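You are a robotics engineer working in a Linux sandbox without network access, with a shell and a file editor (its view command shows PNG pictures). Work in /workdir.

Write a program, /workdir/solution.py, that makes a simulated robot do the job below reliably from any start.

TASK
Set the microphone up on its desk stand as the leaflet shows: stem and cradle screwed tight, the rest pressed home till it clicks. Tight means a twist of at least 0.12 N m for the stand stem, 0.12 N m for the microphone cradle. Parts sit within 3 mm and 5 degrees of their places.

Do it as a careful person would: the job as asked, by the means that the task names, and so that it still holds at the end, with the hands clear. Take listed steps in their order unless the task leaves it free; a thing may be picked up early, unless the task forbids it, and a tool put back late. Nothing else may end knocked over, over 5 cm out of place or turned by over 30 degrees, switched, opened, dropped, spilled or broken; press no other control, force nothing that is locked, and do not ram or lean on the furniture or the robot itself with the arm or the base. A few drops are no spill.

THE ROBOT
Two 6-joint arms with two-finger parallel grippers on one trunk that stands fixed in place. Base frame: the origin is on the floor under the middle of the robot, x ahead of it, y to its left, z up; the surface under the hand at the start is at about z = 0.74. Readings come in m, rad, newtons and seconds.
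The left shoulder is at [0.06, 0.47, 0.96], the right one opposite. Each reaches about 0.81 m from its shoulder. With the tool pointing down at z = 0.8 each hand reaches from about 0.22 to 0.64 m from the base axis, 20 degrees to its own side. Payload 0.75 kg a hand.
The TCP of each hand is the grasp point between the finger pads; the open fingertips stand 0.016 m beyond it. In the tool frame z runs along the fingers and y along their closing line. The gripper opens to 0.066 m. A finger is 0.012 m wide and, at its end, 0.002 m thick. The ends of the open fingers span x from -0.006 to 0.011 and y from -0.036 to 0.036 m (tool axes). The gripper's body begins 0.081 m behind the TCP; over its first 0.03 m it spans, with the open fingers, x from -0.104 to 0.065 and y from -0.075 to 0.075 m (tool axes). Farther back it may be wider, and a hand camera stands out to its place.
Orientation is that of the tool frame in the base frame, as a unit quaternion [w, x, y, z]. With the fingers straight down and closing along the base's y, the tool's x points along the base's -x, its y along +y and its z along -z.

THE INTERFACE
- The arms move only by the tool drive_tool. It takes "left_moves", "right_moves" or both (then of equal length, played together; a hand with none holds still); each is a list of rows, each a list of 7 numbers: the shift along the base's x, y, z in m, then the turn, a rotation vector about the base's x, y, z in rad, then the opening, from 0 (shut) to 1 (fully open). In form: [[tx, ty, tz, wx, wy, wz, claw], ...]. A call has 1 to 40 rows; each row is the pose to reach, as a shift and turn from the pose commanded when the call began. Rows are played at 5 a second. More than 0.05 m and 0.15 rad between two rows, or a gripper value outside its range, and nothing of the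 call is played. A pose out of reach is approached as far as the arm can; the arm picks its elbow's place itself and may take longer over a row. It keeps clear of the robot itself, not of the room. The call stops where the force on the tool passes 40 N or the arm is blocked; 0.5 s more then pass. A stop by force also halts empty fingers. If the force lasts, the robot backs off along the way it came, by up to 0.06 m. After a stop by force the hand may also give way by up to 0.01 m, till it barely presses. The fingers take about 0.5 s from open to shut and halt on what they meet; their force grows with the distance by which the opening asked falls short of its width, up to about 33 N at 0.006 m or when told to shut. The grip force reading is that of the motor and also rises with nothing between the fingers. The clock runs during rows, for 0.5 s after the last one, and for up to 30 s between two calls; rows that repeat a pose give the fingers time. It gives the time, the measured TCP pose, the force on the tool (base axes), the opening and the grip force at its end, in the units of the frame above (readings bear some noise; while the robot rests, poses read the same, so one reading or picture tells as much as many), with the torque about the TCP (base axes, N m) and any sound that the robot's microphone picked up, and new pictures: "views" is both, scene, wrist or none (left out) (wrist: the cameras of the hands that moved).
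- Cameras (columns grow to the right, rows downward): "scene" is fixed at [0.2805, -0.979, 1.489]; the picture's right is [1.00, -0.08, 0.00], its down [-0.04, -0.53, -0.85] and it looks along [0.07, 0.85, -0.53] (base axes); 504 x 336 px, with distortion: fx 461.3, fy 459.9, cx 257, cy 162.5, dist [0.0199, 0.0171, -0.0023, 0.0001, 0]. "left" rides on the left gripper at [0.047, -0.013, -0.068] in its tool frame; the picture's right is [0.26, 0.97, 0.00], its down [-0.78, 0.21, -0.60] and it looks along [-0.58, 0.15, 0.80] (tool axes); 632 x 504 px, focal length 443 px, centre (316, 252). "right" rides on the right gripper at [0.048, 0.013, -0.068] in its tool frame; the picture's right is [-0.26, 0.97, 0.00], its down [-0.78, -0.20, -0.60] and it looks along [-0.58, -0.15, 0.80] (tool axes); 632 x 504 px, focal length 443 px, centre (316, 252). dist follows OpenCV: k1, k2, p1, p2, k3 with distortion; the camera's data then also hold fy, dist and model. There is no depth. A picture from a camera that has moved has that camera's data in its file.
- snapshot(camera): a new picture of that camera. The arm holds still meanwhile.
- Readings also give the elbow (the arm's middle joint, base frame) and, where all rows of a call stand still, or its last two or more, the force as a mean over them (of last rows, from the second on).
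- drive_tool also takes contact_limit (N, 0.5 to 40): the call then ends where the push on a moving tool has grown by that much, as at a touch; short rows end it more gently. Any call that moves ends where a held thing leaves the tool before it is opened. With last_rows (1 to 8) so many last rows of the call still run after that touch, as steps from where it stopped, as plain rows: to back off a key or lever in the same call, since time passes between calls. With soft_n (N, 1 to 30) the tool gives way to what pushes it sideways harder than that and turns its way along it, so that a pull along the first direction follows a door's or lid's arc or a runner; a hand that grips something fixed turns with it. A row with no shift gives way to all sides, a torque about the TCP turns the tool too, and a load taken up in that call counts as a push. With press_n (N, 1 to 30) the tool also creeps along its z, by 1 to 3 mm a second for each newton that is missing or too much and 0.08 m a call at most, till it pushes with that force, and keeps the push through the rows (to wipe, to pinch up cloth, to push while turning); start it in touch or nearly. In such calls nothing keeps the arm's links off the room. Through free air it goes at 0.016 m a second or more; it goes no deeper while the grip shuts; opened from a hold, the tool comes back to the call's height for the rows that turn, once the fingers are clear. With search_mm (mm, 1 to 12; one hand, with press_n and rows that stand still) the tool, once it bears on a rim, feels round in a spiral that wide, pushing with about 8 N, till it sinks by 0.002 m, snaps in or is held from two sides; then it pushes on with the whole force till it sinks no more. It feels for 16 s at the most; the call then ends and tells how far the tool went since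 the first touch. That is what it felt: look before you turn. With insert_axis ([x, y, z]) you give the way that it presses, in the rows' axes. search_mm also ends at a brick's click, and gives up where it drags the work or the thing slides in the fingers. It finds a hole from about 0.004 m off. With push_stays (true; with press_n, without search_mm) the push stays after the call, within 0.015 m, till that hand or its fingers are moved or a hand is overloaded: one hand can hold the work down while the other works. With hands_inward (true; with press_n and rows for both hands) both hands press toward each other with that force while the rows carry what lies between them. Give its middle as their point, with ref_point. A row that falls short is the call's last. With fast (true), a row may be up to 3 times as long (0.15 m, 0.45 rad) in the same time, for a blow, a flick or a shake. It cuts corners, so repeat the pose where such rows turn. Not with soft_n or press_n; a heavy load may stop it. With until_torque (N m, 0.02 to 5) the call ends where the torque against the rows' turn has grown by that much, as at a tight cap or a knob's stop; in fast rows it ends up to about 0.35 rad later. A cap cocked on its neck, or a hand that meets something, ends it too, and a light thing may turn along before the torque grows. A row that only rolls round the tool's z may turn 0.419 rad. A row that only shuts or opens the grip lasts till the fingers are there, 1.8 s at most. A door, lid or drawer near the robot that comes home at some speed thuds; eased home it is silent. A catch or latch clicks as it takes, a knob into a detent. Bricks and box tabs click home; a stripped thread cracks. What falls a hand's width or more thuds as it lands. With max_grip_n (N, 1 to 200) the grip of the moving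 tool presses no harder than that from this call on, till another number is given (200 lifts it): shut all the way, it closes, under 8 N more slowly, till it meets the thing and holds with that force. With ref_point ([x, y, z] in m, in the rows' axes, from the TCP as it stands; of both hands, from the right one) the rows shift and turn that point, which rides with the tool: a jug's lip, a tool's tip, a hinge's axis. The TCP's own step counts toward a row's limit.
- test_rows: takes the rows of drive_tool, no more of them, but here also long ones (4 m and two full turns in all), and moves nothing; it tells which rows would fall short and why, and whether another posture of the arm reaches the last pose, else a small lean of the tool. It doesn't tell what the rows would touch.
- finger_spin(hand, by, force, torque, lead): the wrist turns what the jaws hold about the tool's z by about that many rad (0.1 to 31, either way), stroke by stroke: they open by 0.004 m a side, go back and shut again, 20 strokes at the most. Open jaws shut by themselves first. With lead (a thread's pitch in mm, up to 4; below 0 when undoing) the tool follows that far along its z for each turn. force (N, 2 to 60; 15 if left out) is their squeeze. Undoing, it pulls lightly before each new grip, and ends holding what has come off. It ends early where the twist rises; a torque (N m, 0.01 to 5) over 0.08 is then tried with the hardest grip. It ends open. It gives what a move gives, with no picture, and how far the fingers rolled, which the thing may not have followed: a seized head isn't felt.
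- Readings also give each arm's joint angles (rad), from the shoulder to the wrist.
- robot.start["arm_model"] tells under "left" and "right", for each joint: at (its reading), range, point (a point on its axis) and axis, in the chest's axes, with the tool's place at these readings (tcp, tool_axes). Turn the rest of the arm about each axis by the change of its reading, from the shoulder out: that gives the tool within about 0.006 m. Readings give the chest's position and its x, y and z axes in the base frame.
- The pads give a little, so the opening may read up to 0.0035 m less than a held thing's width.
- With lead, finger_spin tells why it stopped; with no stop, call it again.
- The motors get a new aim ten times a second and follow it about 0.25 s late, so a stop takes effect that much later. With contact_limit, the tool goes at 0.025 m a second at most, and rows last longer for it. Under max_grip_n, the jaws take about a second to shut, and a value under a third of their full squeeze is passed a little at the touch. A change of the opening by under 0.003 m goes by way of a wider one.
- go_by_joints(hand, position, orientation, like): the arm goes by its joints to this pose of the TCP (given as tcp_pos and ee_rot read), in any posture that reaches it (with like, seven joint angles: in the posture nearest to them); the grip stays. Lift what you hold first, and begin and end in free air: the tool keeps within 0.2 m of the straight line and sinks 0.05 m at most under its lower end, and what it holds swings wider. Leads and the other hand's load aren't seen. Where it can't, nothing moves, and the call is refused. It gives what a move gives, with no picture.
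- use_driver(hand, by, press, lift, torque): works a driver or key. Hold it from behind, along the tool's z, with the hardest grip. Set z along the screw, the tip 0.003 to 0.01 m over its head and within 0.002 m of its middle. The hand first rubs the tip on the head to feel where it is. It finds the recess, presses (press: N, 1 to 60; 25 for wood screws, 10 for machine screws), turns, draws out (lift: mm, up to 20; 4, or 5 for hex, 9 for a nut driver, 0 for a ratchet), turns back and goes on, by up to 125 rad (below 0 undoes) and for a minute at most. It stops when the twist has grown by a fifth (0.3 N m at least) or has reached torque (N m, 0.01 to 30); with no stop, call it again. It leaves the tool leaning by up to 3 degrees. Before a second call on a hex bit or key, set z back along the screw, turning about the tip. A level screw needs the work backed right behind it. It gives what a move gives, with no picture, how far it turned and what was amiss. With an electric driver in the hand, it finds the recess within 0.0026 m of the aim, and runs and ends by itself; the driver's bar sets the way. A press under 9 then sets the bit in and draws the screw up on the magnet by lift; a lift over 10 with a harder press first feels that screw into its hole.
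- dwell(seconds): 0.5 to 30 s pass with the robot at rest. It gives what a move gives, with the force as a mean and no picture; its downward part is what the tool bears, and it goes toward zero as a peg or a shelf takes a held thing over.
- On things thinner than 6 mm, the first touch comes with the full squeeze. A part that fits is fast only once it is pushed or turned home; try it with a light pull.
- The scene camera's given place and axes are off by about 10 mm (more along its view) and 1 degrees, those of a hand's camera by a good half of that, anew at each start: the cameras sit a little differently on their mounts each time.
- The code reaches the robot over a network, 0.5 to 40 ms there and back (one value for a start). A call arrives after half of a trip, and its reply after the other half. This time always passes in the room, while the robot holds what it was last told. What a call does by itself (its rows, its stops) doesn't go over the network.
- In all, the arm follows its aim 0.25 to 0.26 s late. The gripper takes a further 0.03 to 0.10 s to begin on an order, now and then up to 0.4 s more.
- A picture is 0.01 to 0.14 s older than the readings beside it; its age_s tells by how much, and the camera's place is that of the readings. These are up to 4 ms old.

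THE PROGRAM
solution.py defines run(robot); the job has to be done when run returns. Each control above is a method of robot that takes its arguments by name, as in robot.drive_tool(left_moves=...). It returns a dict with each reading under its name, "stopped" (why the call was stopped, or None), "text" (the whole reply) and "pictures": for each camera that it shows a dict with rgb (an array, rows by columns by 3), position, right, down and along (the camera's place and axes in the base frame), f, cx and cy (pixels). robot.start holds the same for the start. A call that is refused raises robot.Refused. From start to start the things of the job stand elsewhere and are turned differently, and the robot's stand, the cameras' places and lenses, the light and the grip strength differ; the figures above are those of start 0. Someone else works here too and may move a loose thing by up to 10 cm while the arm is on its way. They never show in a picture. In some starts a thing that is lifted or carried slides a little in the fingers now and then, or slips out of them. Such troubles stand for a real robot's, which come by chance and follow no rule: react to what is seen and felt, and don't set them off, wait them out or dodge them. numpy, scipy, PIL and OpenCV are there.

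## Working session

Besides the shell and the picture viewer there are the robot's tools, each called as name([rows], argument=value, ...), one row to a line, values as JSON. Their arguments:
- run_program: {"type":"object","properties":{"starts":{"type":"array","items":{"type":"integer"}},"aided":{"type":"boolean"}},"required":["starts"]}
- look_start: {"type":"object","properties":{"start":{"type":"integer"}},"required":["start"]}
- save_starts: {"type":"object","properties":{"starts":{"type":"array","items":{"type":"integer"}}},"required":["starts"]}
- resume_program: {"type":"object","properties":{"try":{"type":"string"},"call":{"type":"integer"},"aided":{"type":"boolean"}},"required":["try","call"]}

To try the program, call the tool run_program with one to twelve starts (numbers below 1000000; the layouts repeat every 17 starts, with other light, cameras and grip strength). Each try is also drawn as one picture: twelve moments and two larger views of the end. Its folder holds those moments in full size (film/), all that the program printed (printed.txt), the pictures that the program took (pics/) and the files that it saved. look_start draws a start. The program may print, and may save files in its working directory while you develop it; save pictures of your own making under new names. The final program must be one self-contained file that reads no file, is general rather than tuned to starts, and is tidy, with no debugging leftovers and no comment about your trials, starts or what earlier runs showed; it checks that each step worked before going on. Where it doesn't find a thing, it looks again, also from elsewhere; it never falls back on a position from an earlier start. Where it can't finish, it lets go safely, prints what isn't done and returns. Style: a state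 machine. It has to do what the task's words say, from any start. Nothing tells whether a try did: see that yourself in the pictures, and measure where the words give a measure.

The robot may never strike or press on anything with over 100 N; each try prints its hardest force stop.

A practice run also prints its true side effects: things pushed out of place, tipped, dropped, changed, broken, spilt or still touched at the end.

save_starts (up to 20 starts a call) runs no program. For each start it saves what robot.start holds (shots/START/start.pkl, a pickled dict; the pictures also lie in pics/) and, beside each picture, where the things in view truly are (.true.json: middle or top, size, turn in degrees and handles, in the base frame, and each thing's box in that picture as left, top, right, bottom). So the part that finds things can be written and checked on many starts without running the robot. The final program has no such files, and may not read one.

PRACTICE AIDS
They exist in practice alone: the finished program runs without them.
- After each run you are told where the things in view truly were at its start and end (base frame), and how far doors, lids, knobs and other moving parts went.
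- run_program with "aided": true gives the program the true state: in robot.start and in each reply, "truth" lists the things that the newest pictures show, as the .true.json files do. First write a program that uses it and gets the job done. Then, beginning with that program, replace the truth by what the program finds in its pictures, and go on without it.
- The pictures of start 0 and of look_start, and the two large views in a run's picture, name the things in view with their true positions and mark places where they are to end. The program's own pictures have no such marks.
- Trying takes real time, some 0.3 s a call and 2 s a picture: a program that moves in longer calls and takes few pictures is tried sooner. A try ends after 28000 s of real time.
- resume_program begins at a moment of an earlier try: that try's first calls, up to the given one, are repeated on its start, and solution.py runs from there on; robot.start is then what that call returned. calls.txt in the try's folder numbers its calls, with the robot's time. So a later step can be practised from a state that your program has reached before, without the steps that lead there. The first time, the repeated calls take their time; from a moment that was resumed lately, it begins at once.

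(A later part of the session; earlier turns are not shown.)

```bash
cd /workdir && ls src && wc -l src/* && cat mk.sh && ls dev && ls bak
```

```text
00_head.py
10_geom.py
20_arm.py
30_shapes.py
40_picture.py
50_world.py
60_room.py
70_hand.py
72_scout.py
74_plan.py
80_job.py
    17 src/00_head.py
   133 src/10_geom.py
    73 src/20_arm.py
   141 src/30_shapes.py
   176 src/40_picture.py
   392 src/50_world.py
   187 src/60_room.py
   249 src/70_hand.py
   208 src/72_scout.py
   287 src/74_plan.py
   373 src/80_job.py
  2236 total
#!/bin/sh
cd /workdir; for f in src/*.py; do cat $f; printf '\n\n'; done | head -c -2 > final.py
cat final.py dev/harness.py "$@" > solution.py; python -m py_compile solution.py
b1.py
b2.py
b3.py
b4.py
b5.py
base.py
c1.py
c2.py
c3.py
cal11.pkl
cal13.pkl
cal7.pkl
cal8.pkl
calG.pkl
calX.pkl
cals.py
cases.py
casesa.pkl
casesb.pkl
crop.py
e1.py
e2.py
e3.py
e4.py
ed.py
ep.py
ep.sh
f1.py
f2.py
fake.py
fall.py
fit0.pkl
fit1.pkl
fmean.pkl
fs.py
g1.py
g2.py
g3.py
g4.py
g5.py
gp.pkl
h1.py
h2.py
h3.py
h4.py
h5.py
h6.py
harness.py
kin.py
lib.py
look_log.py
mock.py
mot.py
o1.txt
o2.txt
p1.py
p2.py
p3.py
p4.py
p5.py
p6.py
p7.py
p8.py
p9.py
phys.py
r1.py
r2.py
r3.py
r4.py
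replay.py
s1.py
show.py
stat.py
t1.py
t2.py
t3.py
t4.py
t5.py
t6.py
t7.py
t8.py
t9.py
u1.py
u2.py
v1.py
v2.py
v3.py
vis.py
w1.py
why.py
why2.py
why3.py
x1.py
x2.py
x3.py
x4.py
y1.py
z1.py
z2.py
z3.py
z4.py
z5.py
z6.py
z7.py
final_037.py
src_a
src_b
src_c
src_d
src_e
src_f
src_g
src_h
src_i
```

```bash
cd /workdir && cat src/00_head* src/10_geom* src/20_arm* src/30_shapes*
```

```text
"""Sets the microphone up on its desk stand: stem, cradle, body, grille and pop shield, in that order.

The hand cameras find the parts by their outlines. The same pictures correct the arms' readings, and
every grasp and every joint is preceded by a close look. A state machine (class Job) runs the steps,
checks each one and goes back a step when a check fails.
"""
import copy
import functools
from dataclasses import dataclass

import cv2
import numpy as np
from scipy import ndimage

TABLE = 0.74
MM = 0.001
X, Y, Z = np.eye(3)
# ---------------------------------------------------------------- geometry

def rot(vector):
    return cv2.Rodrigues(np.array(vector, float))[0]


def unrot(matrix):
    return cv2.Rodrigues(np.ascontiguousarray(matrix))[0].ravel()


def from_quaternion(q):
    w, v = q[0], np.array(q[1:], float)
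    size = np.linalg.norm(v)
    return rot(v / max(size, 1e-12) * 2 * np.arctan2(size, w))


def spin(axis, angle):
    """Rotations about one coordinate axis, for any array of angles."""
    angle = np.asarray(angle, float)
    i, j = (axis + 1) % 3, (axis + 2) % 3
    R = np.zeros(angle.shape + (3, 3))
    R[..., axis, axis] = 1
    R[..., i, i] = R[..., j, j] = np.cos(angle)
    R[..., j, i] = np.sin(angle)
    R[..., i, j] = -R[..., j, i]
    return R


def pose(p=(0, 0, 0), R=np.eye(3)):
    p = np.asarray(p, float)
    T = np.zeros(np.broadcast_shapes(p.shape[:-1], R.shape[:-2]) + (4, 4))
    T[..., :3, :3], T[..., :3, 3], T[..., 3, 3] = R, p, 1
    return T


def inverse(T):
    back = np.swapaxes(T[..., :3, :3], -1, -2)
    return pose(-(back @ T[..., :3, 3:])[..., 0], back)


def shifted(T, shift):
    return pose(T[..., :3, 3] + shift, T[..., :3, :3])


def twist(x):
    return pose(x[:3], rot(x[3:]))


def untwist(T):
    return np.r_[T[:3, 3], unrot(T[:3, :3])]


def adjoint(T):
    A = np.zeros((6, 6))
    A[:3, :3] = A[3:, 3:] = T[:3, :3]
    A[:3, 3:] = np.cross(T[:3, 3], T[:3, :3].T).T
    return A


def apply(T, points):
    return points @ np.swapaxes(T[..., :3, :3], -1, -2) + T[..., None, :3, 3]


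def unit(v):
    return v / (np.linalg.norm(v, axis=-1, keepdims=True) + 1e-12)


def wrap(angle, period=2 * np.pi):
    return (angle + period / 2) % period - period / 2


def yaw_of(T):
    return np.arctan2(T[1, 0], T[0, 0])


def lean_of(T):
    return np.arccos(np.clip(T[..., 2, 2], -1, 1))


def pointing(heading, tilt, roll=0.0):
    """The tool's axes when it points down, leans by tilt toward heading and is rolled about its z."""
    return spin(2, heading) @ spin(1, -np.asarray(tilt)) @ np.diag([-1.0, 1.0, -1.0]) @ spin(2, roll)


def grid(*axes):
    return np.stack(np.meshgrid(*axes, indexing="ij"), -1).reshape(-1, len(axes))


class Solids:
    """A set of boxes and cylinders (round about their own z)."""

    def __init__(self, frames=(), halves=(), rounds=()):
        self.frames = np.array(frames, float).reshape(-1, 4, 4)
        self.halves = np.array(halves, float).reshape(-1, 3)
        self.rounds = np.array(rounds, bool)
        self.back = inverse(self.frames)

    @staticmethod
    def join(sets):
        return Solids(*map(np.concatenate, zip(*((s.frames, s.halves, s.rounds) for s in sets))))

    def __add__(self, other):
        return Solids.join([self, other])

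    def placed(self, T):
        return Solids(T @ self.frames, self.halves, self.rounds)

    def spans(self):
        """The lowest and the highest z of each solid."""
        half = (np.abs(self.frames[:, 2, :3]) * self.halves).sum(1)
        return self.frames[:, 2, 3] - half, self.frames[:, 2, 3] + half

    def distance(self, points):
        if not len(self.frames):
            return np.ones(len(points))
        p = np.abs(apply(self.back.astype(np.float32), points.astype(np.float32)))
        p[self.rounds, :, 0] = np.hypot(p[self.rounds, :, 0], p[self.rounds, :, 1])
        p[self.rounds, :, 1] = 0
        p -= self.halves[:, None].astype(np.float32)
        return (np.linalg.norm(np.maximum(p, 0), axis=2) + np.minimum(p.max(2), 0)).min(0)

    def hides(self, eye, points):
        """Whether the line of sight to each point passes through a solid."""
        start = apply(self.back, eye[None])
        ray = apply(self.back, points) - start + 1e-12
        half = self.halves[:, None] - 0.35 * MM
        ends = (-half - start) / ray, (half - start) / ray
        enter, leave = np.minimum(*ends).max(2), np.maximum(*ends).min(2)
        a, b = (ray[..., :2] ** 2).sum(2), (ray[..., :2] * start[..., :2]).sum(2)
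        root = np.sqrt(np.maximum(b * b - a * ((start[..., :2] ** 2).sum(2) - half[..., 0] ** 2), 0))
        enter = np.where(self.rounds[:, None], np.maximum(enter, (-b - root) / a), enter)
        leave = np.where(self.rounds[:, None], np.minimum(leave, (-b + root) / a), leave)
        return ((enter < leave) & (enter < 1) & (leave > 0)).any(0)
# ---------------------------------------------------------------- the arm and its gripper

SHOULDER = {"left": np.array([0.06, 0.47, 0.96]), "right": np.array([0.06, -0.47, 0.96])}
JOINT_SIGN = {"left": np.array([-1, 1, 1, -1, 1, -1]), "right": np.ones(6)}
JOINT_AXIS = (2, 1, 1, 2, 1, 2)
LINKS = np.array([[0, 0, 0], [0.05955, 0, 0.3], [0, 0, 0.2], [0, 0, 0.1], [0, 0, 0.1047], [0, 0, 0.095]])
JOINT_LOW = np.array([-2.9, -1.7, 0.36, -2.0, -1.7, -2.93])
JOINT_HIGH = np.array([2.9, 1.21, 2.9, 2.0, 2.1, 2.93])
FULL_OPENING = 0.066
PAD = np.array([2.5, 0, 6]) * MM


def chain(side, q):
    """The tool's pose and the joints' points and axes, for any array of joint angles."""
    R, p = np.eye(3), np.broadcast_to(SHOULDER[side], q.shape[:-1] + (3,))
    points, axes = [], []
    for j, axis in enumerate(JOINT_AXIS):
        R = R @ spin(axis, q[..., j])
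        points.append(p)
        axes.append(R[..., axis])
        p = p + R @ LINKS[j]
    return pose(p, R), np.stack(points, -2), np.stack(axes, -2)


def jacobian(side, q):
    T, points, axes = chain(side, q)
    return np.hstack([np.cross(axes, T[:3, 3] - points), axes]).T


def solve_joints(side, T, near=np.zeros(6)):
    """Joint angles for tool poses (nan out of reach), with the wrist flipped as it is nearer to near."""
    wrist = T[..., :3, 3] - LINKS[4:, 2].sum() * T[..., :3, 2] - SHOULDER[side]
    upper, fore = np.linalg.norm(LINKS[1]), LINKS[2:4, 2].sum()
    kink = np.arctan2(LINKS[1, 0], LINKS[1, 2])
    cosine = ((wrist ** 2).sum(-1) - upper ** 2 - fore ** 2) / (2 * upper * fore)
    bend = np.where(np.abs(cosine) <= 1, np.arccos(np.clip(cosine, -1, 1)), np.nan)
    q1 = np.arctan2(wrist[..., 1], wrist[..., 0])
    q2 = (np.arctan2(np.hypot(wrist[..., 0], wrist[..., 1]), wrist[..., 2]) - kink
          - np.arctan2(fore * np.sin(bend), upper + fore * np.cos(bend)))
    q3 = bend + kink
    M = np.swapaxes(spin(2, q1) @ spin(1, q2 + q3), -1, -2) @ T[..., :3, :3]
    q4, q5, q6 = np.arctan2(M[..., 1, 2], M[..., 0, 2]), lean_of(M), np.arctan2(M[..., 2, 1], -M[..., 2, 0])
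    one = np.stack([q1, q2, q3, q4, q5, q6], -1)
    other = np.stack([q1, q2, q3, wrap(q4 + np.pi), -q5, wrap(q6 + np.pi)], -1)
    first = np.abs(one - near)[..., 3:5].sum(-1) <= np.abs(other - near)[..., 3:5].sum(-1)
    return np.where(first[..., None], one, other)


def within_range(q):
    return ((q > JOINT_LOW) & (q < JOINT_HIGH)).all(-1)


def finger_corners(width, sign, root=-0.04):
    """One finger as a wedge in the tool's axes: four corners at its tip, four at z = root."""
    tip = np.array([[-1.1, -0.3, 15], [8.8, -0.3, 15], [8.8, 1.5, 15], [-1.1, 1.5, 15]]) * MM
    wide = np.array([[-20.7, 5.1, -40], [19.8, 5.1, -40], [19.8, 25.3, -40], [-20.7, 25.3, -40]]) * MM
    corners = np.vstack([tip, tip + (wide - tip) * (0.015 - root) / 0.055])
    return (corners + Y * width / 2) * [1, sign, 1]


def fingers_hide(width, eye, points):
    """Whether a finger lies between the eye and each point (tool axes)."""
    hidden = np.zeros(len(points), bool)
    for sign in (-1, 1):
        corners = finger_corners(width, sign, -0.062)
        a, b, c = corners[[[0, 4, 0, 1, 2, 3], [1, 5, 1, 2, 3, 0], [2, 6, 4, 5, 6, 7]]]
        normal = unit(np.cross(b - a, c - a))
        normal *= np.sign(((a - corners.mean(0)) * normal).sum(1))[:, None]
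        slope = (points - eye) @ normal.T + 1e-12
        t = (((a - eye) * normal).sum(1) + 0.6 * MM) / slope
        enter, leave = np.where(slope < 0, t, -9).max(1), np.where(slope > 0, t, 9).min(1)
        hidden |= (enter < leave) & (enter < 1) & (leave > 0)
    return hidden
# ---------------------------------------------------------------- the parts (sizes in mm, z up from the foot)

STEP, DARK_LINE, RED_LINE, MESH = range(4)
DISC_TOP = 0.0124


def along_line(a, b, spacing):
    count = max(2, int(np.linalg.norm(b - a) / spacing))
    return a + (np.arange(count)[:, None] + 0.5) / count * (b - a), np.tile(unit(b - a), (count, 1))


class Shape:
    """A part's solids, and the edges that it shows in a picture."""

    def __init__(self, spacing=2.5, silhouette=False):
        self.spacing, self.silhouette = spacing * MM, silhouette
        self.solids = Solids()
        self.edges, self.sides, self.tubes, self.cap = [], [], [], None

    @property
    def height(self):
        return self.solids.spans()[1].max()

    def middle(self, T):
        return T[..., :3, 3] + self.height / 2 * T[..., :3, 2]

    def width(self, z):
        low, high = self.solids.spans()
        return 2 * self.solids.halves[(low <= z) & (z <= high), 1].max(initial=0)

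    def stance(self, pitch):
        """The pose in which it rests at z = 0 when tipped by a pitch, with its middle over the origin."""
        T = pose(R=spin(1, pitch)) @ pose(-self.height / 2 * Z)
        return shifted(T, -self.solids.placed(T).spans()[0].min() * Z)

    def ring(self, r, z, kind=STEP):
        angle = np.linspace(0, 2 * np.pi, max(12, int(2 * np.pi * r * MM / self.spacing)), endpoint=False)
        axes = spin(2, angle)
        self.edges.append(((axes[..., 0] * r + Z * z) * MM, axes[..., 1], kind))
        return self

    def line(self, a, b):
        self.edges.append((*along_line(np.array(a) * MM, np.array(b) * MM, self.spacing), STEP))
        return self

    def cylinder(self, r, low, high, rims=(True, True), kind=STEP):
        self.solids += Solids([pose(Z * (low + high) / 2 * MM)], np.array([r, r, (high - low) / 2]) * MM, [True])
        self.sides.append((r * MM, low * MM, high * MM, kind))
        for z, shown in zip((low, high), rims):
            if shown:
                self.ring(r, z, kind)
        return self

    def box(self, low, high):
        low, high = np.array(low), np.array(high)
        self.solids += Solids([pose((low + high) / 2 * MM)], (high - low) / 2 * MM, [False])
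        for corner in grid(*zip(low, high)):
            for axis in np.flatnonzero(corner == low):
                self.line(corner, corner + np.eye(3)[axis] * (high - low))
        return self

    def block(self, half, low, high, r):
        """A square upright block whose edges are rounded."""
        middle, halves = Z * (low + high) / 2 * MM, np.array([half, half, (high - low) / 2]) * MM
        self.solids += Solids([pose(middle)], halves - 0.3 * r * MM, [False])
        for signs in grid(*[[-1, 1]] * 3):
            for axis in np.eye(3)[signs < 0]:
                ends = middle + np.array([signs, signs + 2 * axis]) * (halves - r * MM)
                self.tubes.append((*along_line(*ends, self.spacing), r * MM, np.diag(signs * (1 - axis))))
        return self

    def dome(self, r, low, high):
        """A cap of mesh."""
        self.cap = np.array([r, r, high - low]) * MM, Z * low * MM
        for angle in (0.45, 0.8, 1.2):
            half = np.array([r * np.cos(angle)] * 2 + [(high - low) * np.sin(angle) / 2]) * MM
            self.solids += Solids([pose(Z * (low * MM + half[2]))], half, [True])
        return self

    def disc(self, r, tube, z):
        """An upright disc that faces along x, with a round rim."""
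        axes = spin(0, np.linspace(0, 2 * np.pi, 60, endpoint=False))
        self.tubes.append(((axes[..., 1] * (r - tube) + Z * z) * MM, axes[..., 2], tube * MM, axes[:, None, :, 1]))
        self.solids += Solids([pose(Z * z * MM, spin(1, np.pi / 2))], np.array([r - 1, r - 1, tube / 2]) * MM, [True])
        return self

    def outline(self, eye):
        """Points on the edges that the eye can see, with their directions and kinds."""
        edges = list(self.edges)
        for r, low, high, kind in self.sides:
            for sign in (-1, 1):
                angle = np.arctan2(eye[1], eye[0]) + sign * np.arccos(min(1, r / np.hypot(*eye[:2])))
                foot = r * np.array([np.cos(angle), np.sin(angle), 0])
                edges.append((*along_line(foot + Z * low, foot + Z * high, self.spacing), kind))
        if self.cap:
            size, middle = self.cap
            far = np.linalg.norm((eye - middle) / size)
            toward = (eye - middle) / size / far
            across = unit(np.cross(Z, toward))
            over = np.cross(toward, across)
            angle = np.linspace(0.15, np.pi - 0.15, 20)[:, None]
            rim = toward / far + np.sqrt(max(0, 1 - far ** -2)) * (across * np.cos(angle) + over * np.sin(angle))
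            edges.append((rim * size + middle, unit((over * np.cos(angle) - across * np.sin(angle)) * size), MESH))
        for core, tangents, r, outward in self.tubes:
            across = unit(np.cross(tangents, core - eye))
            for side in (across, -across):
                outer = ((outward * side[:, None]).sum(2) >= 0).all(1)
                edges.append(((core + r * side)[outer], tangents[outer], STEP))
        points, tangents, kinds = zip(*edges)
        points, tangents, kinds = np.vstack(points), np.vstack(tangents), np.repeat(kinds, [len(p) for p in points])
        seen = ~self.solids.hides(eye, 2 * points - eye if self.silhouette else points)
        return points[seen], tangents[seen], kinds[seen]


def base_shape():
    shape = Shape(3.5).cylinder(55, 0, 12.4).cylinder(5, 20.1, 29.3).box((49.5, -10.7, 0), (70.9, 10.7, 35.1))
    hole = [(56.6, -5.4, 35.1), (63.6, -5.4, 35.1), (63.6, 5.4, 35.1), (56.6, 5.4, 35.1)]
    for i in range(4):
        shape.line(hole[i - 1], hole[i])
    return shape


SHAPES = {
    "disc": Shape(3.5, silhouette=True).cylinder(55, 0, 12.4),
    "base": base_shape(),
    "stem": (Shape(2).cylinder(14.15, 0, 15.4).cylinder(8.9, 15.4, 69.3).cylinder(4.6, 69.3, 78, (False, False))
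             .cylinder(4, 78, 81, (False, True)).ring(4.5, 0)),
    "cradle": (Shape().cylinder(14.2, 0, 17.8, (True, False)).cylinder(21.9, 17.8, 45.8).ring(14.85, 45.8)
               .ring(4.7, 0).ring(22.4, 27.3, RED_LINE).ring(22.4, 38.3, RED_LINE)),
    "body": (Shape().cylinder(14.9, 0, 84.7).cylinder(11.8, 84.7, 94.8, (False, True))
             .cylinder(2.7, 94.8, 106.7, (False, False)).cylinder(7.85, 106.7, 117.5, (True, False))
             .ring(5.85, 118.75).ring(15.1, 39.65, DARK_LINE).ring(15.1, 73.7, DARK_LINE)),
    "grille": (Shape(2).cylinder(18.5, 0, 12.2, (True, False)).ring(18.5, 12.2, MESH).ring(12, 0)
               .cylinder(18, 12.2, 41.9, (False, False), MESH).dome(18, 41.9, 53.4)),
    "holder": Shape().box((-23.8, -23.8, 0), (23.8, 23.8, 23.8)),
    "rod": Shape().cylinder(8.5, 25, 63, (False, False)).cylinder(3.25, 63, 167, (False, False)),
    "shield": (Shape().block(7.75, 24.5, 63.6, 1.3).cylinder(3.35, 63.6, 167.6, (False, False))
               .disc(41.7, 3.5, 209.3)),
}
FALLEN_PITCHES = {"stem": (1.668,), "cradle": (np.pi / 2, 1.12, np.pi), "body": (np.pi / 2,),
                  "grille": (np.pi / 2, np.pi), "shield": (1.593,)}
```

```bash
cd /workdir && cat src/40_picture* src/50_world*
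```

```text
# ---------------------------------------------------------------- one picture

def camera_pose(shot):
    u, _, v = np.linalg.svd(np.column_stack([shot["right"], shot["down"], shot["along"]]))
    return pose(shot["position"], u @ v)


def blur(image, sigma):
    return cv2.GaussianBlur(image, (0, 0), sigma)


def round_kernel(radius):
    return cv2.getStructuringElement(cv2.MORPH_ELLIPSE, (2 * radius + 1,) * 2)


def direction_bin(normals):
    return np.round(np.arctan2(normals[:, 1], normals[:, 0]) * 8 / np.pi).astype(int) % 8


class View:
    """A hand camera's picture, the readings that go with it and what was measured in it."""

    def __init__(self, side, shot, q, width):
        self.side, self.q, self.width = side, q, width
        self.rgb = np.asarray(shot["rgb"])
        self.size = np.array(self.rgb.shape[1::-1])
        self.focal, self.centre = shot["f"], np.array([shot["cx"], shot["cy"]]) - 0.5
        self.on_tool = inverse(chain(side, q)[0]) @ camera_pose(shot)
        self.sightings, self.block, self.maps = {}, None, {}
        self.open_pixels = np.ones(self.rgb.shape[:2], bool)

    def project(self, points):
        return self.focal * points[..., :2] / np.maximum(points[..., 2:], 0.003) + self.centre

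    def lookup(self, image, pixels, layer=None):
        """The image's values at the pixels, and which of them are in the picture and off the fingers."""
        whole = np.clip(pixels + 0.5, 0, self.size - 1).astype(np.int32)
        column, row = whole[..., 0], whole[..., 1]
        shown = ((whole > 0) & (whole < self.size - 1)).all(-1) & self.open_pixels[row, column]
        return image[row, column] if layer is None else image[layer, row, column], shown

    def mask_fingers(self, camera_on_tool):
        mask = np.zeros(self.rgb.shape[:2], np.uint8)
        for sign in (-1, 1):
            corners = apply(inverse(camera_on_tool), finger_corners(self.width, sign, -0.055))
            cv2.fillConvexPoly(mask, cv2.convexHull(self.project(corners).astype(np.int32)), 1)
        self.open_pixels = cv2.dilate(mask, round_kernel(5)) == 0

    def wood(self):
        """Which pixels have the colour of the table's top."""
        if "wood" not in self.maps:
            red, green, blue = cv2.split(np.log(blur(self.rgb.astype(np.float32), 1.2) + 4))
            warmth, tint, light = red - blue, green - (red + blue) / 2, (red + green + blue) / 3
            likely = (warmth > 0.35) & (warmth < 0.95) & (np.abs(tint - 0.1) < 0.08) & (light > 4.2)
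            usual = [np.median(x[likely]) if likely.any() else 9 for x in (warmth, tint, light)]
            self.maps["wood"] = ((np.abs(warmth - usual[0]) < 0.22) & (np.abs(tint - usual[1]) < 0.05)
                                 & (light > usual[2] - 0.75))
        return self.maps["wood"]

    def edge_maps(self, reach):
        """For eight directions, how much more edge lies within reach of a pixel than is usual round it."""
        if reach not in self.maps:
            image = blur(self.rgb.astype(np.float32), 1.0)
            gx, gy = cv2.Sobel(image, -1, 1, 0) / 4, cv2.Sobel(image, -1, 0, 1) / 4
            a, b = blur((gx * gx - gy * gy).mean(2), 1.0), blur((2 * gx * gy).mean(2), 1.0)
            size = np.hypot(a, b) + 1e-6
            contrast = np.maximum(np.sqrt(size) - 2, 0) / (image.mean(2) + 30)
            strength = contrast / (contrast + 0.08)
            maps = []
            for angle in np.arange(8, dtype=np.float32) * np.pi / 4:
                edge = strength * np.maximum(0, (a * np.cos(angle) + b * np.sin(angle)) / size) ** 3
                edge = blur(cv2.dilate(edge, round_kernel(reach - 1)), reach / 2)
                maps.append((100 * (edge - 0.7 * cv2.blur(edge, (41, 41)))).astype(np.int8))
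            self.maps[reach] = np.array(maps)
        return self.maps[reach]

    def smooth(self, grain=0):
        """The picture without noise, and without light specks up to a radius in pixels."""
        if ("smooth", grain) not in self.maps:
            image = cv2.morphologyEx(blur(self.rgb.astype(np.float32), 0.7), cv2.MORPH_OPEN, round_kernel(grain))
            self.maps["smooth", grain] = image
        return self.maps["smooth", grain]

    def find_edges(self, pixels, normals, kinds, reach, distance):
        """How far along its normal each expected edge lies, in pixels, and how clear it is (0 to 1)."""
        steps = np.arange(-reach - 2, reach + 3)
        across = pixels[:, None] + steps[:, None] * normals[:, None]
        sideways = normals[:, None, ::-1] * [-1.5, 1.5]

        def sample(image):
            return sum(cv2.remap(image, (across + k * sideways).astype(np.float32), None, cv2.INTER_LINEAR,
                                 borderMode=cv2.BORDER_REPLICATE) for k in (-1, 0, 1)) / 3

        profile, mesh = sample(self.smooth()), kinds == MESH
        if mesh.any():
            profile[mesh] = sample(self.smooth(min(10, round(2 * MM * self.focal / distance))))[mesh]
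        light = profile.mean(2)
        signal = np.choose(np.where(mesh, STEP, kinds)[:, None], [
            np.linalg.norm(profile[:, 3:-1] - profile[:, 1:-3], axis=2) / 1.73,
            np.minimum(light[:, 4:], light[:, :-4]) - light[:, 2:-2],
            cv2.GaussianBlur(profile[..., 0] - profile[..., 1], (7, 1), 1.5)[:, 2:-2] / 2])
        contrast = np.maximum(signal, 0) / (light[:, 2:-2] + 30)
        before, here, after = signal[:, :-2], signal[:, 1:-1], signal[:, 2:]
        clear = ((here >= before) & (here > after) & (here > 2.5)) * (contrast / (contrast + 0.08))[:, 1:-1]
        steps = steps[3:-3]
        best = np.arange(len(pixels)), (clear * np.exp(-(steps / reach) ** 2)).argmax(1)
        curve = np.minimum(before[best] - 2 * here[best] + after[best], -1e-6)
        return steps[best[1]] + np.clip((before[best] - after[best]) / (2 * curve), -0.5, 0.5), clear[best]

    def edge_pixels(self, T, points, tangents):
        """Where a shape's edge points show when it stands at T before the camera, and their normals."""
        near = apply(T, points)
        pixels = self.project(near)
        along = self.project(apply(T, points + tangents * MM)) - pixels
        usable = (near[:, 2] > 0.025) & (np.linalg.norm(along, axis=1) * near[:, 2] / self.focal > 0.25 * MM)
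        return pixels, unit(along)[:, ::-1] * [-1, 1], usable

    def finger_outline(self, camera_on_tool):
        """The fingers' outline as points and directions in the tool's axes."""
        edges = []
        for sign in (-1, 1):
            corners = finger_corners(self.width, sign, -0.034)
            pixels = self.project(apply(inverse(camera_on_tool), corners)).astype(np.float32)
            hull = cv2.convexHull(pixels, returnPoints=False).ravel()
            edges += [along_line(corners[a], corners[b], 1.2 * MM)
                      for a, b in zip(hull, np.roll(hull, 1)) if min(a, b) < 4]
        points, tangents = (np.vstack(x) for x in zip(*edges))
        return points, tangents, np.full(len(points), STEP)

    def measure(self, T, points, tangents, kinds, reach, loose):
        """Fits edge points of a shape that is expected at T before the camera.

        Returns a Sighting, or None if too little is in the picture. loose is how far off the pose may be.
        """
        pixels, normals, usable = self.edge_pixels(T, points, tangents)
        usable &= ((pixels > 4) & (pixels < self.size - 5)).all(1)
        if usable.sum() < 12:
            return None
        points, pixels, normals = points[usable], pixels[usable], normals[usable]
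        near = apply(T, points)
        offset, clear = self.find_edges(pixels, normals, kinds[usable], reach, near[:, 2].mean())
        slope = np.c_[normals, -(normals * near[:, :2]).sum(1) / near[:, 2]] * self.focal / near[:, 2:]
        slope = slope @ T[:3, :3]
        J = np.c_[slope, np.cross(points, slope)]
        change = np.zeros(6)
        for scale in np.array([0.6, 0.4, 0.3, 0.25, 0.25]) * max(reach, 4):
            weight = clear / (1 + ((offset - J @ change) / scale) ** 2) ** 2
            H, b = J.T @ (J * weight[:, None]) * 0.5, J.T @ (weight * offset) * 0.5
            change = np.linalg.solve(H + np.diag(loose ** -2.0), b)
        damping = np.linalg.inv(np.eye(6) + H * SHAPE_ERROR ** 2)
        return Sighting(T, damping @ H, damping @ b, change, weight.mean(), len(points))


SHAPE_ERROR = np.array([0.15 * MM] * 3 + [0.003] * 3)
BY_CHANCE = 0.1


@dataclass
class Sighting:
    """What one picture says about a pose before the camera: the cost d'Hd - 2b'd of T @ twist(d)."""
    T: np.ndarray
    H: np.ndarray
    b: np.ndarray
    best: np.ndarray
    quality: float
    count: int
    misfit: float = 0.0

    @property
    def pose(self):
        return self.T @ twist(self.best)

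    @property
    def support(self):
        """How many more of the edge points were found than by chance."""
        return self.count * (self.quality - BY_CHANCE)
# ---------------------------------------------------------------- what is known of the arms and the things

ARM_ERROR = np.r_[4 * MM, 4 * MM, 4 * MM, 0.006, 0.006, 0.01,
                  np.radians([0.8, 0.6, 0.7, 2.5, 1.6, 2.5]),
                  5 * MM, 5 * MM, 7 * MM, 0.008, 0.008, 0.008]
ARM_INDEX = {"left": np.arange(18), "right": np.arange(18, 36)}
VIEW_ERROR = np.array([0.25 * MM] * 3 + [0.0006] * 3)
SEEN, CLEARLY_SEEN, SURELY_SEEN = 0.22, 0.34, 0.45
FRESH = np.array([7, 7, 0.2, 0.25, 0.25, 3])


def doubt(across, up=0.1 * MM, lean=0.001, yaw=0.001):
    """How far off a pose may be, along and about its own axes."""
    return np.array([across, across, up, lean, lean, yaw])


ON_TABLE, ON_STAND, IN_HAND, HELD_OUT, FALLEN = "on the table", "on the stand", "in a hand", "held out", "fallen"
UNREST = {
    ON_TABLE: doubt(1.5 * MM, 0.5 * MM, 0.004, 0.03),
    ON_STAND: doubt(1.2 * MM, 2 * MM, 0.006),
    IN_HAND: doubt(1.2 * MM, 1.5 * MM, 0.012, 0.03),
    HELD_OUT: doubt(2 * MM, 3 * MM, 0.02, 0.05),
    FALLEN: doubt(2 * MM, 0.5 * MM, 0.012, 0.04),
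}
SHIFTS = {
    ON_TABLE: grid(*[range(-8, 9, 4)] * 2, [0]) * MM,
    ON_STAND: grid(*[[-4, 0, 4]] * 2, range(-8, 9, 4)) * MM,
    IN_HAND: np.vstack([grid(*[[-3, 0, 3]] * 2, [-4, 0]), grid([0], [0], range(-50, 10, 4))]) * MM,
    HELD_OUT: grid(*[range(-8, 9, 4)] * 2, range(-12, 13, 4)) * MM,
    FALLEN: grid(*[range(-10, 11, 4)] * 2, [0]) * MM,
}
SWIVELS = pose(R=spin(2, np.linspace(-0.3, 0.3, 8)))
SLIDES = np.array([pose(PAD + (x, 0, z), spin(1, angle)) @ pose(-PAD)
                   for x, z, angle in grid([-0.005, 0, 0.005], [0, 0.005], [-0.36, -0.24, -0.12, 0.12, 0.24, 0.36])])


@dataclass(eq=False)
class Spot:
    """A pose that a thing kept for a while: in the room, or in the axes of the tool on one side."""
    guess: np.ndarray
    index: np.ndarray
    rest: str
    side: str


class World:
    """A joint estimate of both arms' errors (stand, joint zeros, camera mount) and of the things' poses."""

    def __init__(self):
        self.views, self.mounts = [], {}
        self.forget()

    def forget(self):
        self.x, self.spread = np.zeros(36), np.tile(ARM_ERROR, 2)
        self.things, self.lost = {}, {}
        for view in self.views:
            view.sightings, view.block = {}, None

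    def stand(self, side):
        return pose(SHOULDER[side]) @ twist(self.x[ARM_INDEX[side][:6]]) @ pose(-SHOULDER[side])

    def zeros(self, side):
        return self.x[ARM_INDEX[side][6:12]]

    def tool(self, side, q):
        return self.stand(side) @ chain(side, q + self.zeros(side))[0]

    def joints(self, side, T, near=np.zeros(6)):
        return solve_joints(side, inverse(self.stand(side)) @ T, near) - self.zeros(side)

    def mount(self, side):
        return self.mounts[side] @ twist(self.x[ARM_INDEX[side][12:]])

    def camera(self, view):
        return self.tool(view.side, view.q) @ view.on_tool @ twist(self.x[ARM_INDEX[view.side][12:]])

    def new_spot(self, T, rest, side, spread):
        if rest in (ON_TABLE, ON_STAND):
            T = pose([*T[:2, 3], TABLE if rest == ON_TABLE else T[2, 3]], spin(2, yaw_of(T)))
        self.x, self.spread = np.r_[self.x, np.zeros(6)], np.r_[self.spread, UNREST[rest] * spread]
        return Spot(T, len(self.x) - 6 + np.arange(6), rest, side)

    def put(self, name, T, rest=ON_TABLE, side=None, spread=1.0):
        """Gives a thing a spot of its own. That of a fallen thing is level and at its middle."""
        spot = pose(SHAPES[name].middle(T)) if rest == FALLEN else T
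        self.things[name] = self.new_spot(spot, rest, side, spread), inverse(spot) @ T

    def fix(self, name, to, offset):
        self.things[name] = self.things[to][0], offset

    def group(self, name):
        """A thing and all that is fixed together with it, each with its pose in their spot's axes."""
        return {other: offset for other, (spot, offset) in self.things.items() if spot is self.things[name][0]}

    def renew(self, name, T, spread=1.0):
        """Gives a thing's whole group a new spot."""
        old = self.things[name][0]
        spot = self.new_spot(T, old.rest, old.side, spread)
        self.things.update({other: (spot, offset) for other, offset in self.group(name).items()})
        return spot

    def lose(self, name, place):
        """Forgets a thing's group, except where it was last and how it hangs together."""
        group = self.group(name)
        self.lost[name] = place, {other: inverse(group[name]) @ offset for other, offset in group.items()}
        for other in group:
            del self.things[other]

    def spot_pose(self, spot):
        return spot.guess @ twist(self.x[spot.index])

    def where(self, name):
        """A thing's pose in the room, or in the tool's axes while it is held."""
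        spot, offset = self.things[name]
        return self.spot_pose(spot) @ offset

    def rest(self, name):
        return self.things[name][0].rest if name in self.things else None

    def held_by(self, name):
        return self.things[name][0].side

    def solids(self, without=()):
        standing = [name for name in self.things if name not in without and not self.held_by(name)]
        return Solids.join(SHAPES[name].solids.placed(self.where(name)) for name in standing)

    def add(self, view):
        self.mounts.setdefault(view.side, view.on_tool)
        view.mask_fingers(self.mount(view.side))
        self.views.append(view)
        for old in self.views[-25:-24]:
            old.maps = {}
        return view

    def linearise(self, view, tolerance):
        """A view's share of the normal equations, with the view's own small pose error taken out."""
        side = view.side
        camera, mount, stand = self.camera(view), self.mount(side), self.stand(side)
        _, points, axes = chain(side, view.q + self.zeros(side))
        moves = np.hstack([adjoint(pose(SHOULDER[side])),
                           adjoint(stand) @ np.hstack([np.cross(points, axes), axes]).T, adjoint(camera)])
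        spots = [spot for spot in view.sightings if spot]
        index = np.concatenate([ARM_INDEX[side]] + [spot.index for spot in spots])
        H = np.diag(np.r_[np.zeros(len(index)), VIEW_ERROR ** -2])
        g = np.zeros(len(H))
        for spot, seen in view.sightings.items():
            J = np.zeros((6, len(H)))
            T = self.spot_pose(spot) if spot else pose()
            if spot and not spot.side:
                J[:, :18] = -adjoint(inverse(T)) @ moves
                J[:, -6:] = J[:, 12:18]
                T = inverse(camera) @ T
            else:
                T = inverse(mount) @ T
                J[:, 12:18] = -adjoint(inverse(T))
            if spot:
                first = 18 + 6 * spots.index(spot)
                J[:, first:first + 6] = np.eye(6)
            d = untwist(inverse(seen.T) @ T)
            seen.misfit = (d - seen.best) @ seen.H @ (d - seen.best)
            weight = 1 / (1 + seen.misfit / tolerance)
            H += weight * J.T @ seen.H @ J
            g += weight * J.T @ (seen.b - seen.H @ d)
        share = H[:-6, -6:] @ np.linalg.inv(H[-6:, -6:])
        return index, H[:-6, :-6] - share @ H[-6:, :-6], g[:-6] - share @ g[-6:], self.x[index]

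    def solve(self, tolerance=60.0):
        H, g = np.diag(self.spread ** -2), -self.x / self.spread ** 2
        for view in self.views:
            if not view.block or np.abs(self.x[view.block[0]] - view.block[3]).max() > 0.001:
                view.block = self.linearise(view, tolerance)
            index, block, pull, at = view.block
            H[np.ix_(index, index)] += block
            g[index] += pull - block @ (self.x[index] - at)
        self.x = self.x + np.linalg.solve(H, g)

    def before_camera(self, view, name):
        """The pose of a thing's spot in a camera's axes."""
        spot = self.things[name][0]
        return inverse(self.mount(view.side) if spot.side else self.camera(view)) @ self.spot_pose(spot)

    def edges(self, view, name, T):
        """The edges that a thing's group shows when its spot is at T before the camera, in the spot's axes."""
        mount, group = self.mount(view.side), self.group(name)
        solids = {other: SHAPES[other].solids.placed((T if other in group else self.before_camera(view, other)) @ offset)
                  for other, (spot, offset) in self.things.items() if spot.side in (None, view.side)}
        edges = []
        for member, offset in group.items():
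            points, tangents, kinds = SHAPES[member].outline(inverse(T @ offset)[:3, 3])
            near = apply(T @ offset, points)
            others = Solids.join(solid for other, solid in solids.items() if other != member)
            seen = ~(others.hides(np.zeros(3), near) | fingers_hide(view.width, mount[:3, 3], apply(mount, near)))
            edges.append((apply(offset, points[seen]), tangents[seen] @ offset[:3, :3].T, kinds[seen]))
        return [np.concatenate(x) for x in zip(*edges)]

    def follow(self, view, name, T, reaches, loose):
        """Pulls a spot before the camera on to the edges in one picture. Returns the last Sighting or None."""
        seen = None
        for reach in reaches:
            seen = view.measure(T, *self.edges(view, name, T), reach, loose)
            if not seen:
                break
            T = seen.pose
        return seen

    def observe(self, views, reaches=(5, 4, 3)):
        """Fits all things that stand in the room to the views and updates the estimate."""
        standing = {spot: name for name, (spot, _) in self.things.items() if not spot.side}
        for reach in reaches:
            for view in views:
                view.sightings, view.block = {}, None
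                for spot, name in standing.items():
                    T = self.before_camera(view, name)
                    far = reach * np.linalg.norm(T[:3, 3]) / view.focal
                    seen = self.follow(view, name, T, [reach], doubt(far, far, 0.02, 0.05))
                    if seen and seen.quality > SEEN:
                        view.sightings[spot] = seen
            self.solve()

    def in_view(self, view, name):
        T = self.before_camera(view, name)
        pixels, _, usable = view.edge_pixels(T, *self.edges(view, name, T)[:2])
        return (usable & ((pixels > 8) & (pixels < view.size - 8)).all(1)).sum() >= 40

    def quality(self, view, name):
        """How well a thing's edges show in a view about where it is believed to be (None if out of sight)."""
        seen = self.follow(view, name, self.before_camera(view, name), (5, 3), doubt(0.5 * MM, 0.3 * MM, 0.003, 0.01))
        return seen.quality if seen and seen.count >= 30 else None

    def shows(self, views, name):
        """The usual quality of a thing in those views that have it in sight, or None."""
        qualities = [quality for view in views if (quality := self.quality(view, name)) is not None]
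        return np.median(qualities) if qualities else None

    def likely_poses(self, view, name):
        """Poses before the camera to which a thing's spot may have been shifted, turned or have slid in the fingers."""
        spot, expected = self.things[name][0], self.before_camera(view, name)
        poses = [expected @ pose(SHIFTS[spot.rest])]
        if name == "base":
            poses.append(expected @ SWIVELS)
        if spot.side:
            poses.append(inverse(self.mount(spot.side)) @ SLIDES @ self.spot_pose(spot))
        return np.vstack(poses)

    def refit(self, view, name):
        """Fits a thing anew to a close view, also some way off where it is expected. Returns whether it shows."""
        spot, expected = self.things[name][0], self.before_camera(view, name)
        loose = UNREST[spot.rest]

        def merit(seen):
            off = np.abs(untwist(inverse(expected) @ seen.pose) / loose).max()
            return seen.support * np.interp(off, (1.5, 3.5), (1, 0.8))

        def ranked(starts, reaches):
            fits = (self.follow(view, name, T, reaches, loose) for T in starts)
            return sorted(filter(None, fits), key=merit, reverse=True)

        rough = ranked(self.likely_poses(view, name), (12, 7))[:4]
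        fits = ranked([expected] + [seen.pose for seen in rough], (7, 5, 3))
        if not fits or fits[0].quality < SEEN:
            return False
        best = fits[0]
        found = self.spot_pose(spot) @ inverse(expected) @ best.pose
        guess = spot.guess if spot.rest == IN_HAND else self.spot_pose(spot)
        moved = (np.abs(untwist(inverse(guess) @ found)) > 2.5 * loose).any()
        spot = self.renew(name, found if moved else guess)
        self.x[spot.index] = untwist(inverse(spot.guess) @ found)
        view.sightings[spot], view.block = best, None
        self.solve()
        return True

    def fit_mount(self, views):
        """Finds where a camera sits from the fingers, which stay put in its pictures while all else moves."""
        stack = np.array([view.rgb for view in views])
        light = stack.max((0, 3))
        dark = cv2.morphologyEx(np.uint8(light < 0.55 * np.percentile(light, 75)), cv2.MORPH_OPEN, round_kernel(3))
        plain = np.full_like(stack[0], 200)
        for contour in sorted(cv2.findContours(dark, cv2.RETR_EXTERNAL, cv2.CHAIN_APPROX_SIMPLE)[0],
                              key=cv2.contourArea)[-2:]:
            cv2.fillConvexPoly(plain, cv2.convexHull(contour), (30, 30, 30))
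        still = self.add(copy.copy(views[-1]))
        for image, reaches in ((plain, (70, 50, 30, 20, 10, 6)), (stack.mean(0), (4, 3))):
            still.rgb, still.maps = image, {}
            for reach in reaches:
                mount = self.mount(still.side)
                seen = still.measure(inverse(mount), *still.finger_outline(mount), reach, ARM_ERROR[12:] * 2)
                still.sightings, still.block = {None: seen}, None
                self.solve(np.inf)
        for view in views:
            view.mask_fingers(self.mount(view.side))
        return seen.quality > 0.3

    def spot_disc(self, view):
        """Looks for the base as a dark disc on the wood, which works while the camera's pose is still rough."""
        step, corner = 0.004, np.array([0.15, -0.5, TABLE + 0.006])
        cells = corner + step * grid(np.arange(150), np.arange(250), [0])
        back = inverse(self.camera(view))
        pixels = view.project(apply(back, cells))
        wood, shown = view.lookup(view.wood(), pixels)
        red = view.lookup(view.rgb[..., 0], pixels)[0]
        dark = ~wood & (red < 0.75 * np.median(red[wood & shown]) if (wood & shown).any() else False)
        wood, dark, shown = (np.float32(x & shown).reshape(150, 250) for x in (wood, dark, shown))
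        radius = np.hypot(*np.mgrid[-20:21, -20:21]) * step
        best, found = 0.6, None
        for scale in (0.86, 0.93, 1.0, 1.07, 1.15):
            score = 1.0
            for image, inner, outer in ((dark, 0.035, 0.055), (wood, 0.061, 0.07)):
                kernel = np.float32((radius > inner * scale) & (radius < outer * scale))
                share = [cv2.filter2D(x, -1, kernel / kernel.sum(), borderType=cv2.BORDER_CONSTANT)
                         for x in (image, shown)]
                score = score * share[0] / np.maximum(share[1], 0.7)
            if score.max() > best:
                best, found = score.max(), back @ pose(cells[score.argmax()] - 0.006 * scale * Z)
                found[:3, 3] /= scale
        if found is None:
            return None
        mount = self.mount(view.side)
        for reach in (10, 8, 6, 4, 3, 3):
            edges = SHAPES["disc"].outline(inverse(found)[:3, 3])
            shown = ~fingers_hide(view.width, mount[:3, 3], apply(mount @ found, edges[0]))
            seen = view.measure(found, *(x[shown] for x in edges), reach, doubt(0.01, 0.01, 0.03))
            if not seen:
                return None
            found = seen.pose
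        return seen if seen.quality > 0.5 and seen.count > 50 else None

    def anchor(self, views):
        """A first correction of the arms from the base's disc alone. Returns the views that agree on it."""
        discs = {view: seen for view in views if (seen := self.spot_disc(view))}
        if len(discs) < 4:
            return []
        middle = np.median([(self.camera(view) @ seen.T)[:3, 3] for view, seen in discs.items()], 0)
        self.put("base", pose(middle), spread=FRESH * [5, 5, 1, 1, 1, 0.01])
        for view, seen in discs.items():
            view.sightings = {self.things["base"][0]: seen}
        for tolerance in (1e4, 3e3, 1e3, 300, 100, 30, 30):
            for view in discs:
                view.block = None
            self.solve(tolerance)
        return [view for view, seen in discs.items() if seen.misfit < 150]

    def scan(self, shape, views, poses, reach):
        """How well the views show a shape's edges at each of some poses with about the same axes."""
        total, count = np.zeros(len(poses)), np.zeros(len(poses))
        tiles = np.round((poses[:, :2, 3] - poses[:, :2, 3].mean(0)) / 0.07) @ [1000, 1]
        for view in views:
            before = inverse(self.camera(view)) @ poses
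            for tile in np.unique(tiles):
                inside = np.flatnonzero(tiles == tile)
                T = pose(before[inside, :3, 3].mean(0), before[0, :3, :3])
                if (np.abs(view.project(T[:3, 3]) - view.centre) > view.size * 0.8).any():
                    continue
                points, tangents, _ = shape.outline(inverse(T)[:3, 3])
                _, normals, usable = view.edge_pixels(T, points, tangents)
                keep = np.flatnonzero(usable)
                keep = keep[np.linspace(0, len(keep) - 1, min(len(keep), 70)).astype(int)]
                pixels = view.project(apply(np.float32(before[inside]), np.float32(points[keep])))
                edge, shown = view.lookup(view.edge_maps(reach), pixels, direction_bin(normals[keep]))
                total[inside] += (edge * shown).sum(1) / max(len(keep), 1) / 100
                count[inside] += shown.sum(1) / max(len(keep), 1)
        return total / (count + 0.15 * len(views))

    def free_places(self, middle, span, step):
        """Points within span of the middle on which a thing may rest: on the free table or on the base."""
        cells = middle * [1, 1, 0] + grid(*(np.arange(-s, s + 1e-6, step) for s in span), [TABLE])
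        solids = self.solids()
        cells[solids.distance(cells + DISC_TOP / 2 * Z) < 0, 2] += DISC_TOP
        room = solids.distance(cells + 0.01 * Z)
        return cells[room >= min(0.008, room.max())]

    def search(self, shape, views, stances, cells, reach=3, count=1):
        """The few unlike poses, of all stances at all cells, at which the views show a shape best."""
        poses = shifted(stances[:, None], cells)
        scores = np.array([self.scan(shape, views, row, reach) for row in poses])
        best = []
        for _ in range(count):
            best.append(poses.reshape(-1, 4, 4)[scores.argmax()])
            scores[np.abs((poses - best[-1])[..., :3, 2:] * [0.03, 1]).max((2, 3)) < 0.02] = -1
        return best

    def polish(self, shape, views, T, random):
        """Improves the rough pose of a resting thing by random trials in ever smaller steps."""
        middle, lean = pose(shape.height / 2 * Z), min(0.15, 0.02 / shape.height)
        level, solids = (T @ middle)[2, 2:], self.solids()
        for size in np.geomspace(1, 0.12, 14):
            step = random.normal(size=(6, 200)) * np.linspace(0, 1.5 * size, 200)
            R = spin(0, lean * step[3]) @ spin(1, lean * step[4]) @ spin(2, 0.3 * bool(shape.tubes) * step[5])
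            trials = T @ middle @ pose(0.007 * step[:3].T, R) @ inverse(middle)
            raised = np.abs((trials @ middle)[:, 2, 2:] - level) @ [0.2, 3] * (0.2 if shape.tubes else 1)
            sunk = solids.distance((trials @ middle)[:, :3, 3]) < 0
            T = trials[np.argmax(self.scan(shape, views, trials, 5 if size > 0.4 else 3) - raised - sunk)]
        return T
```

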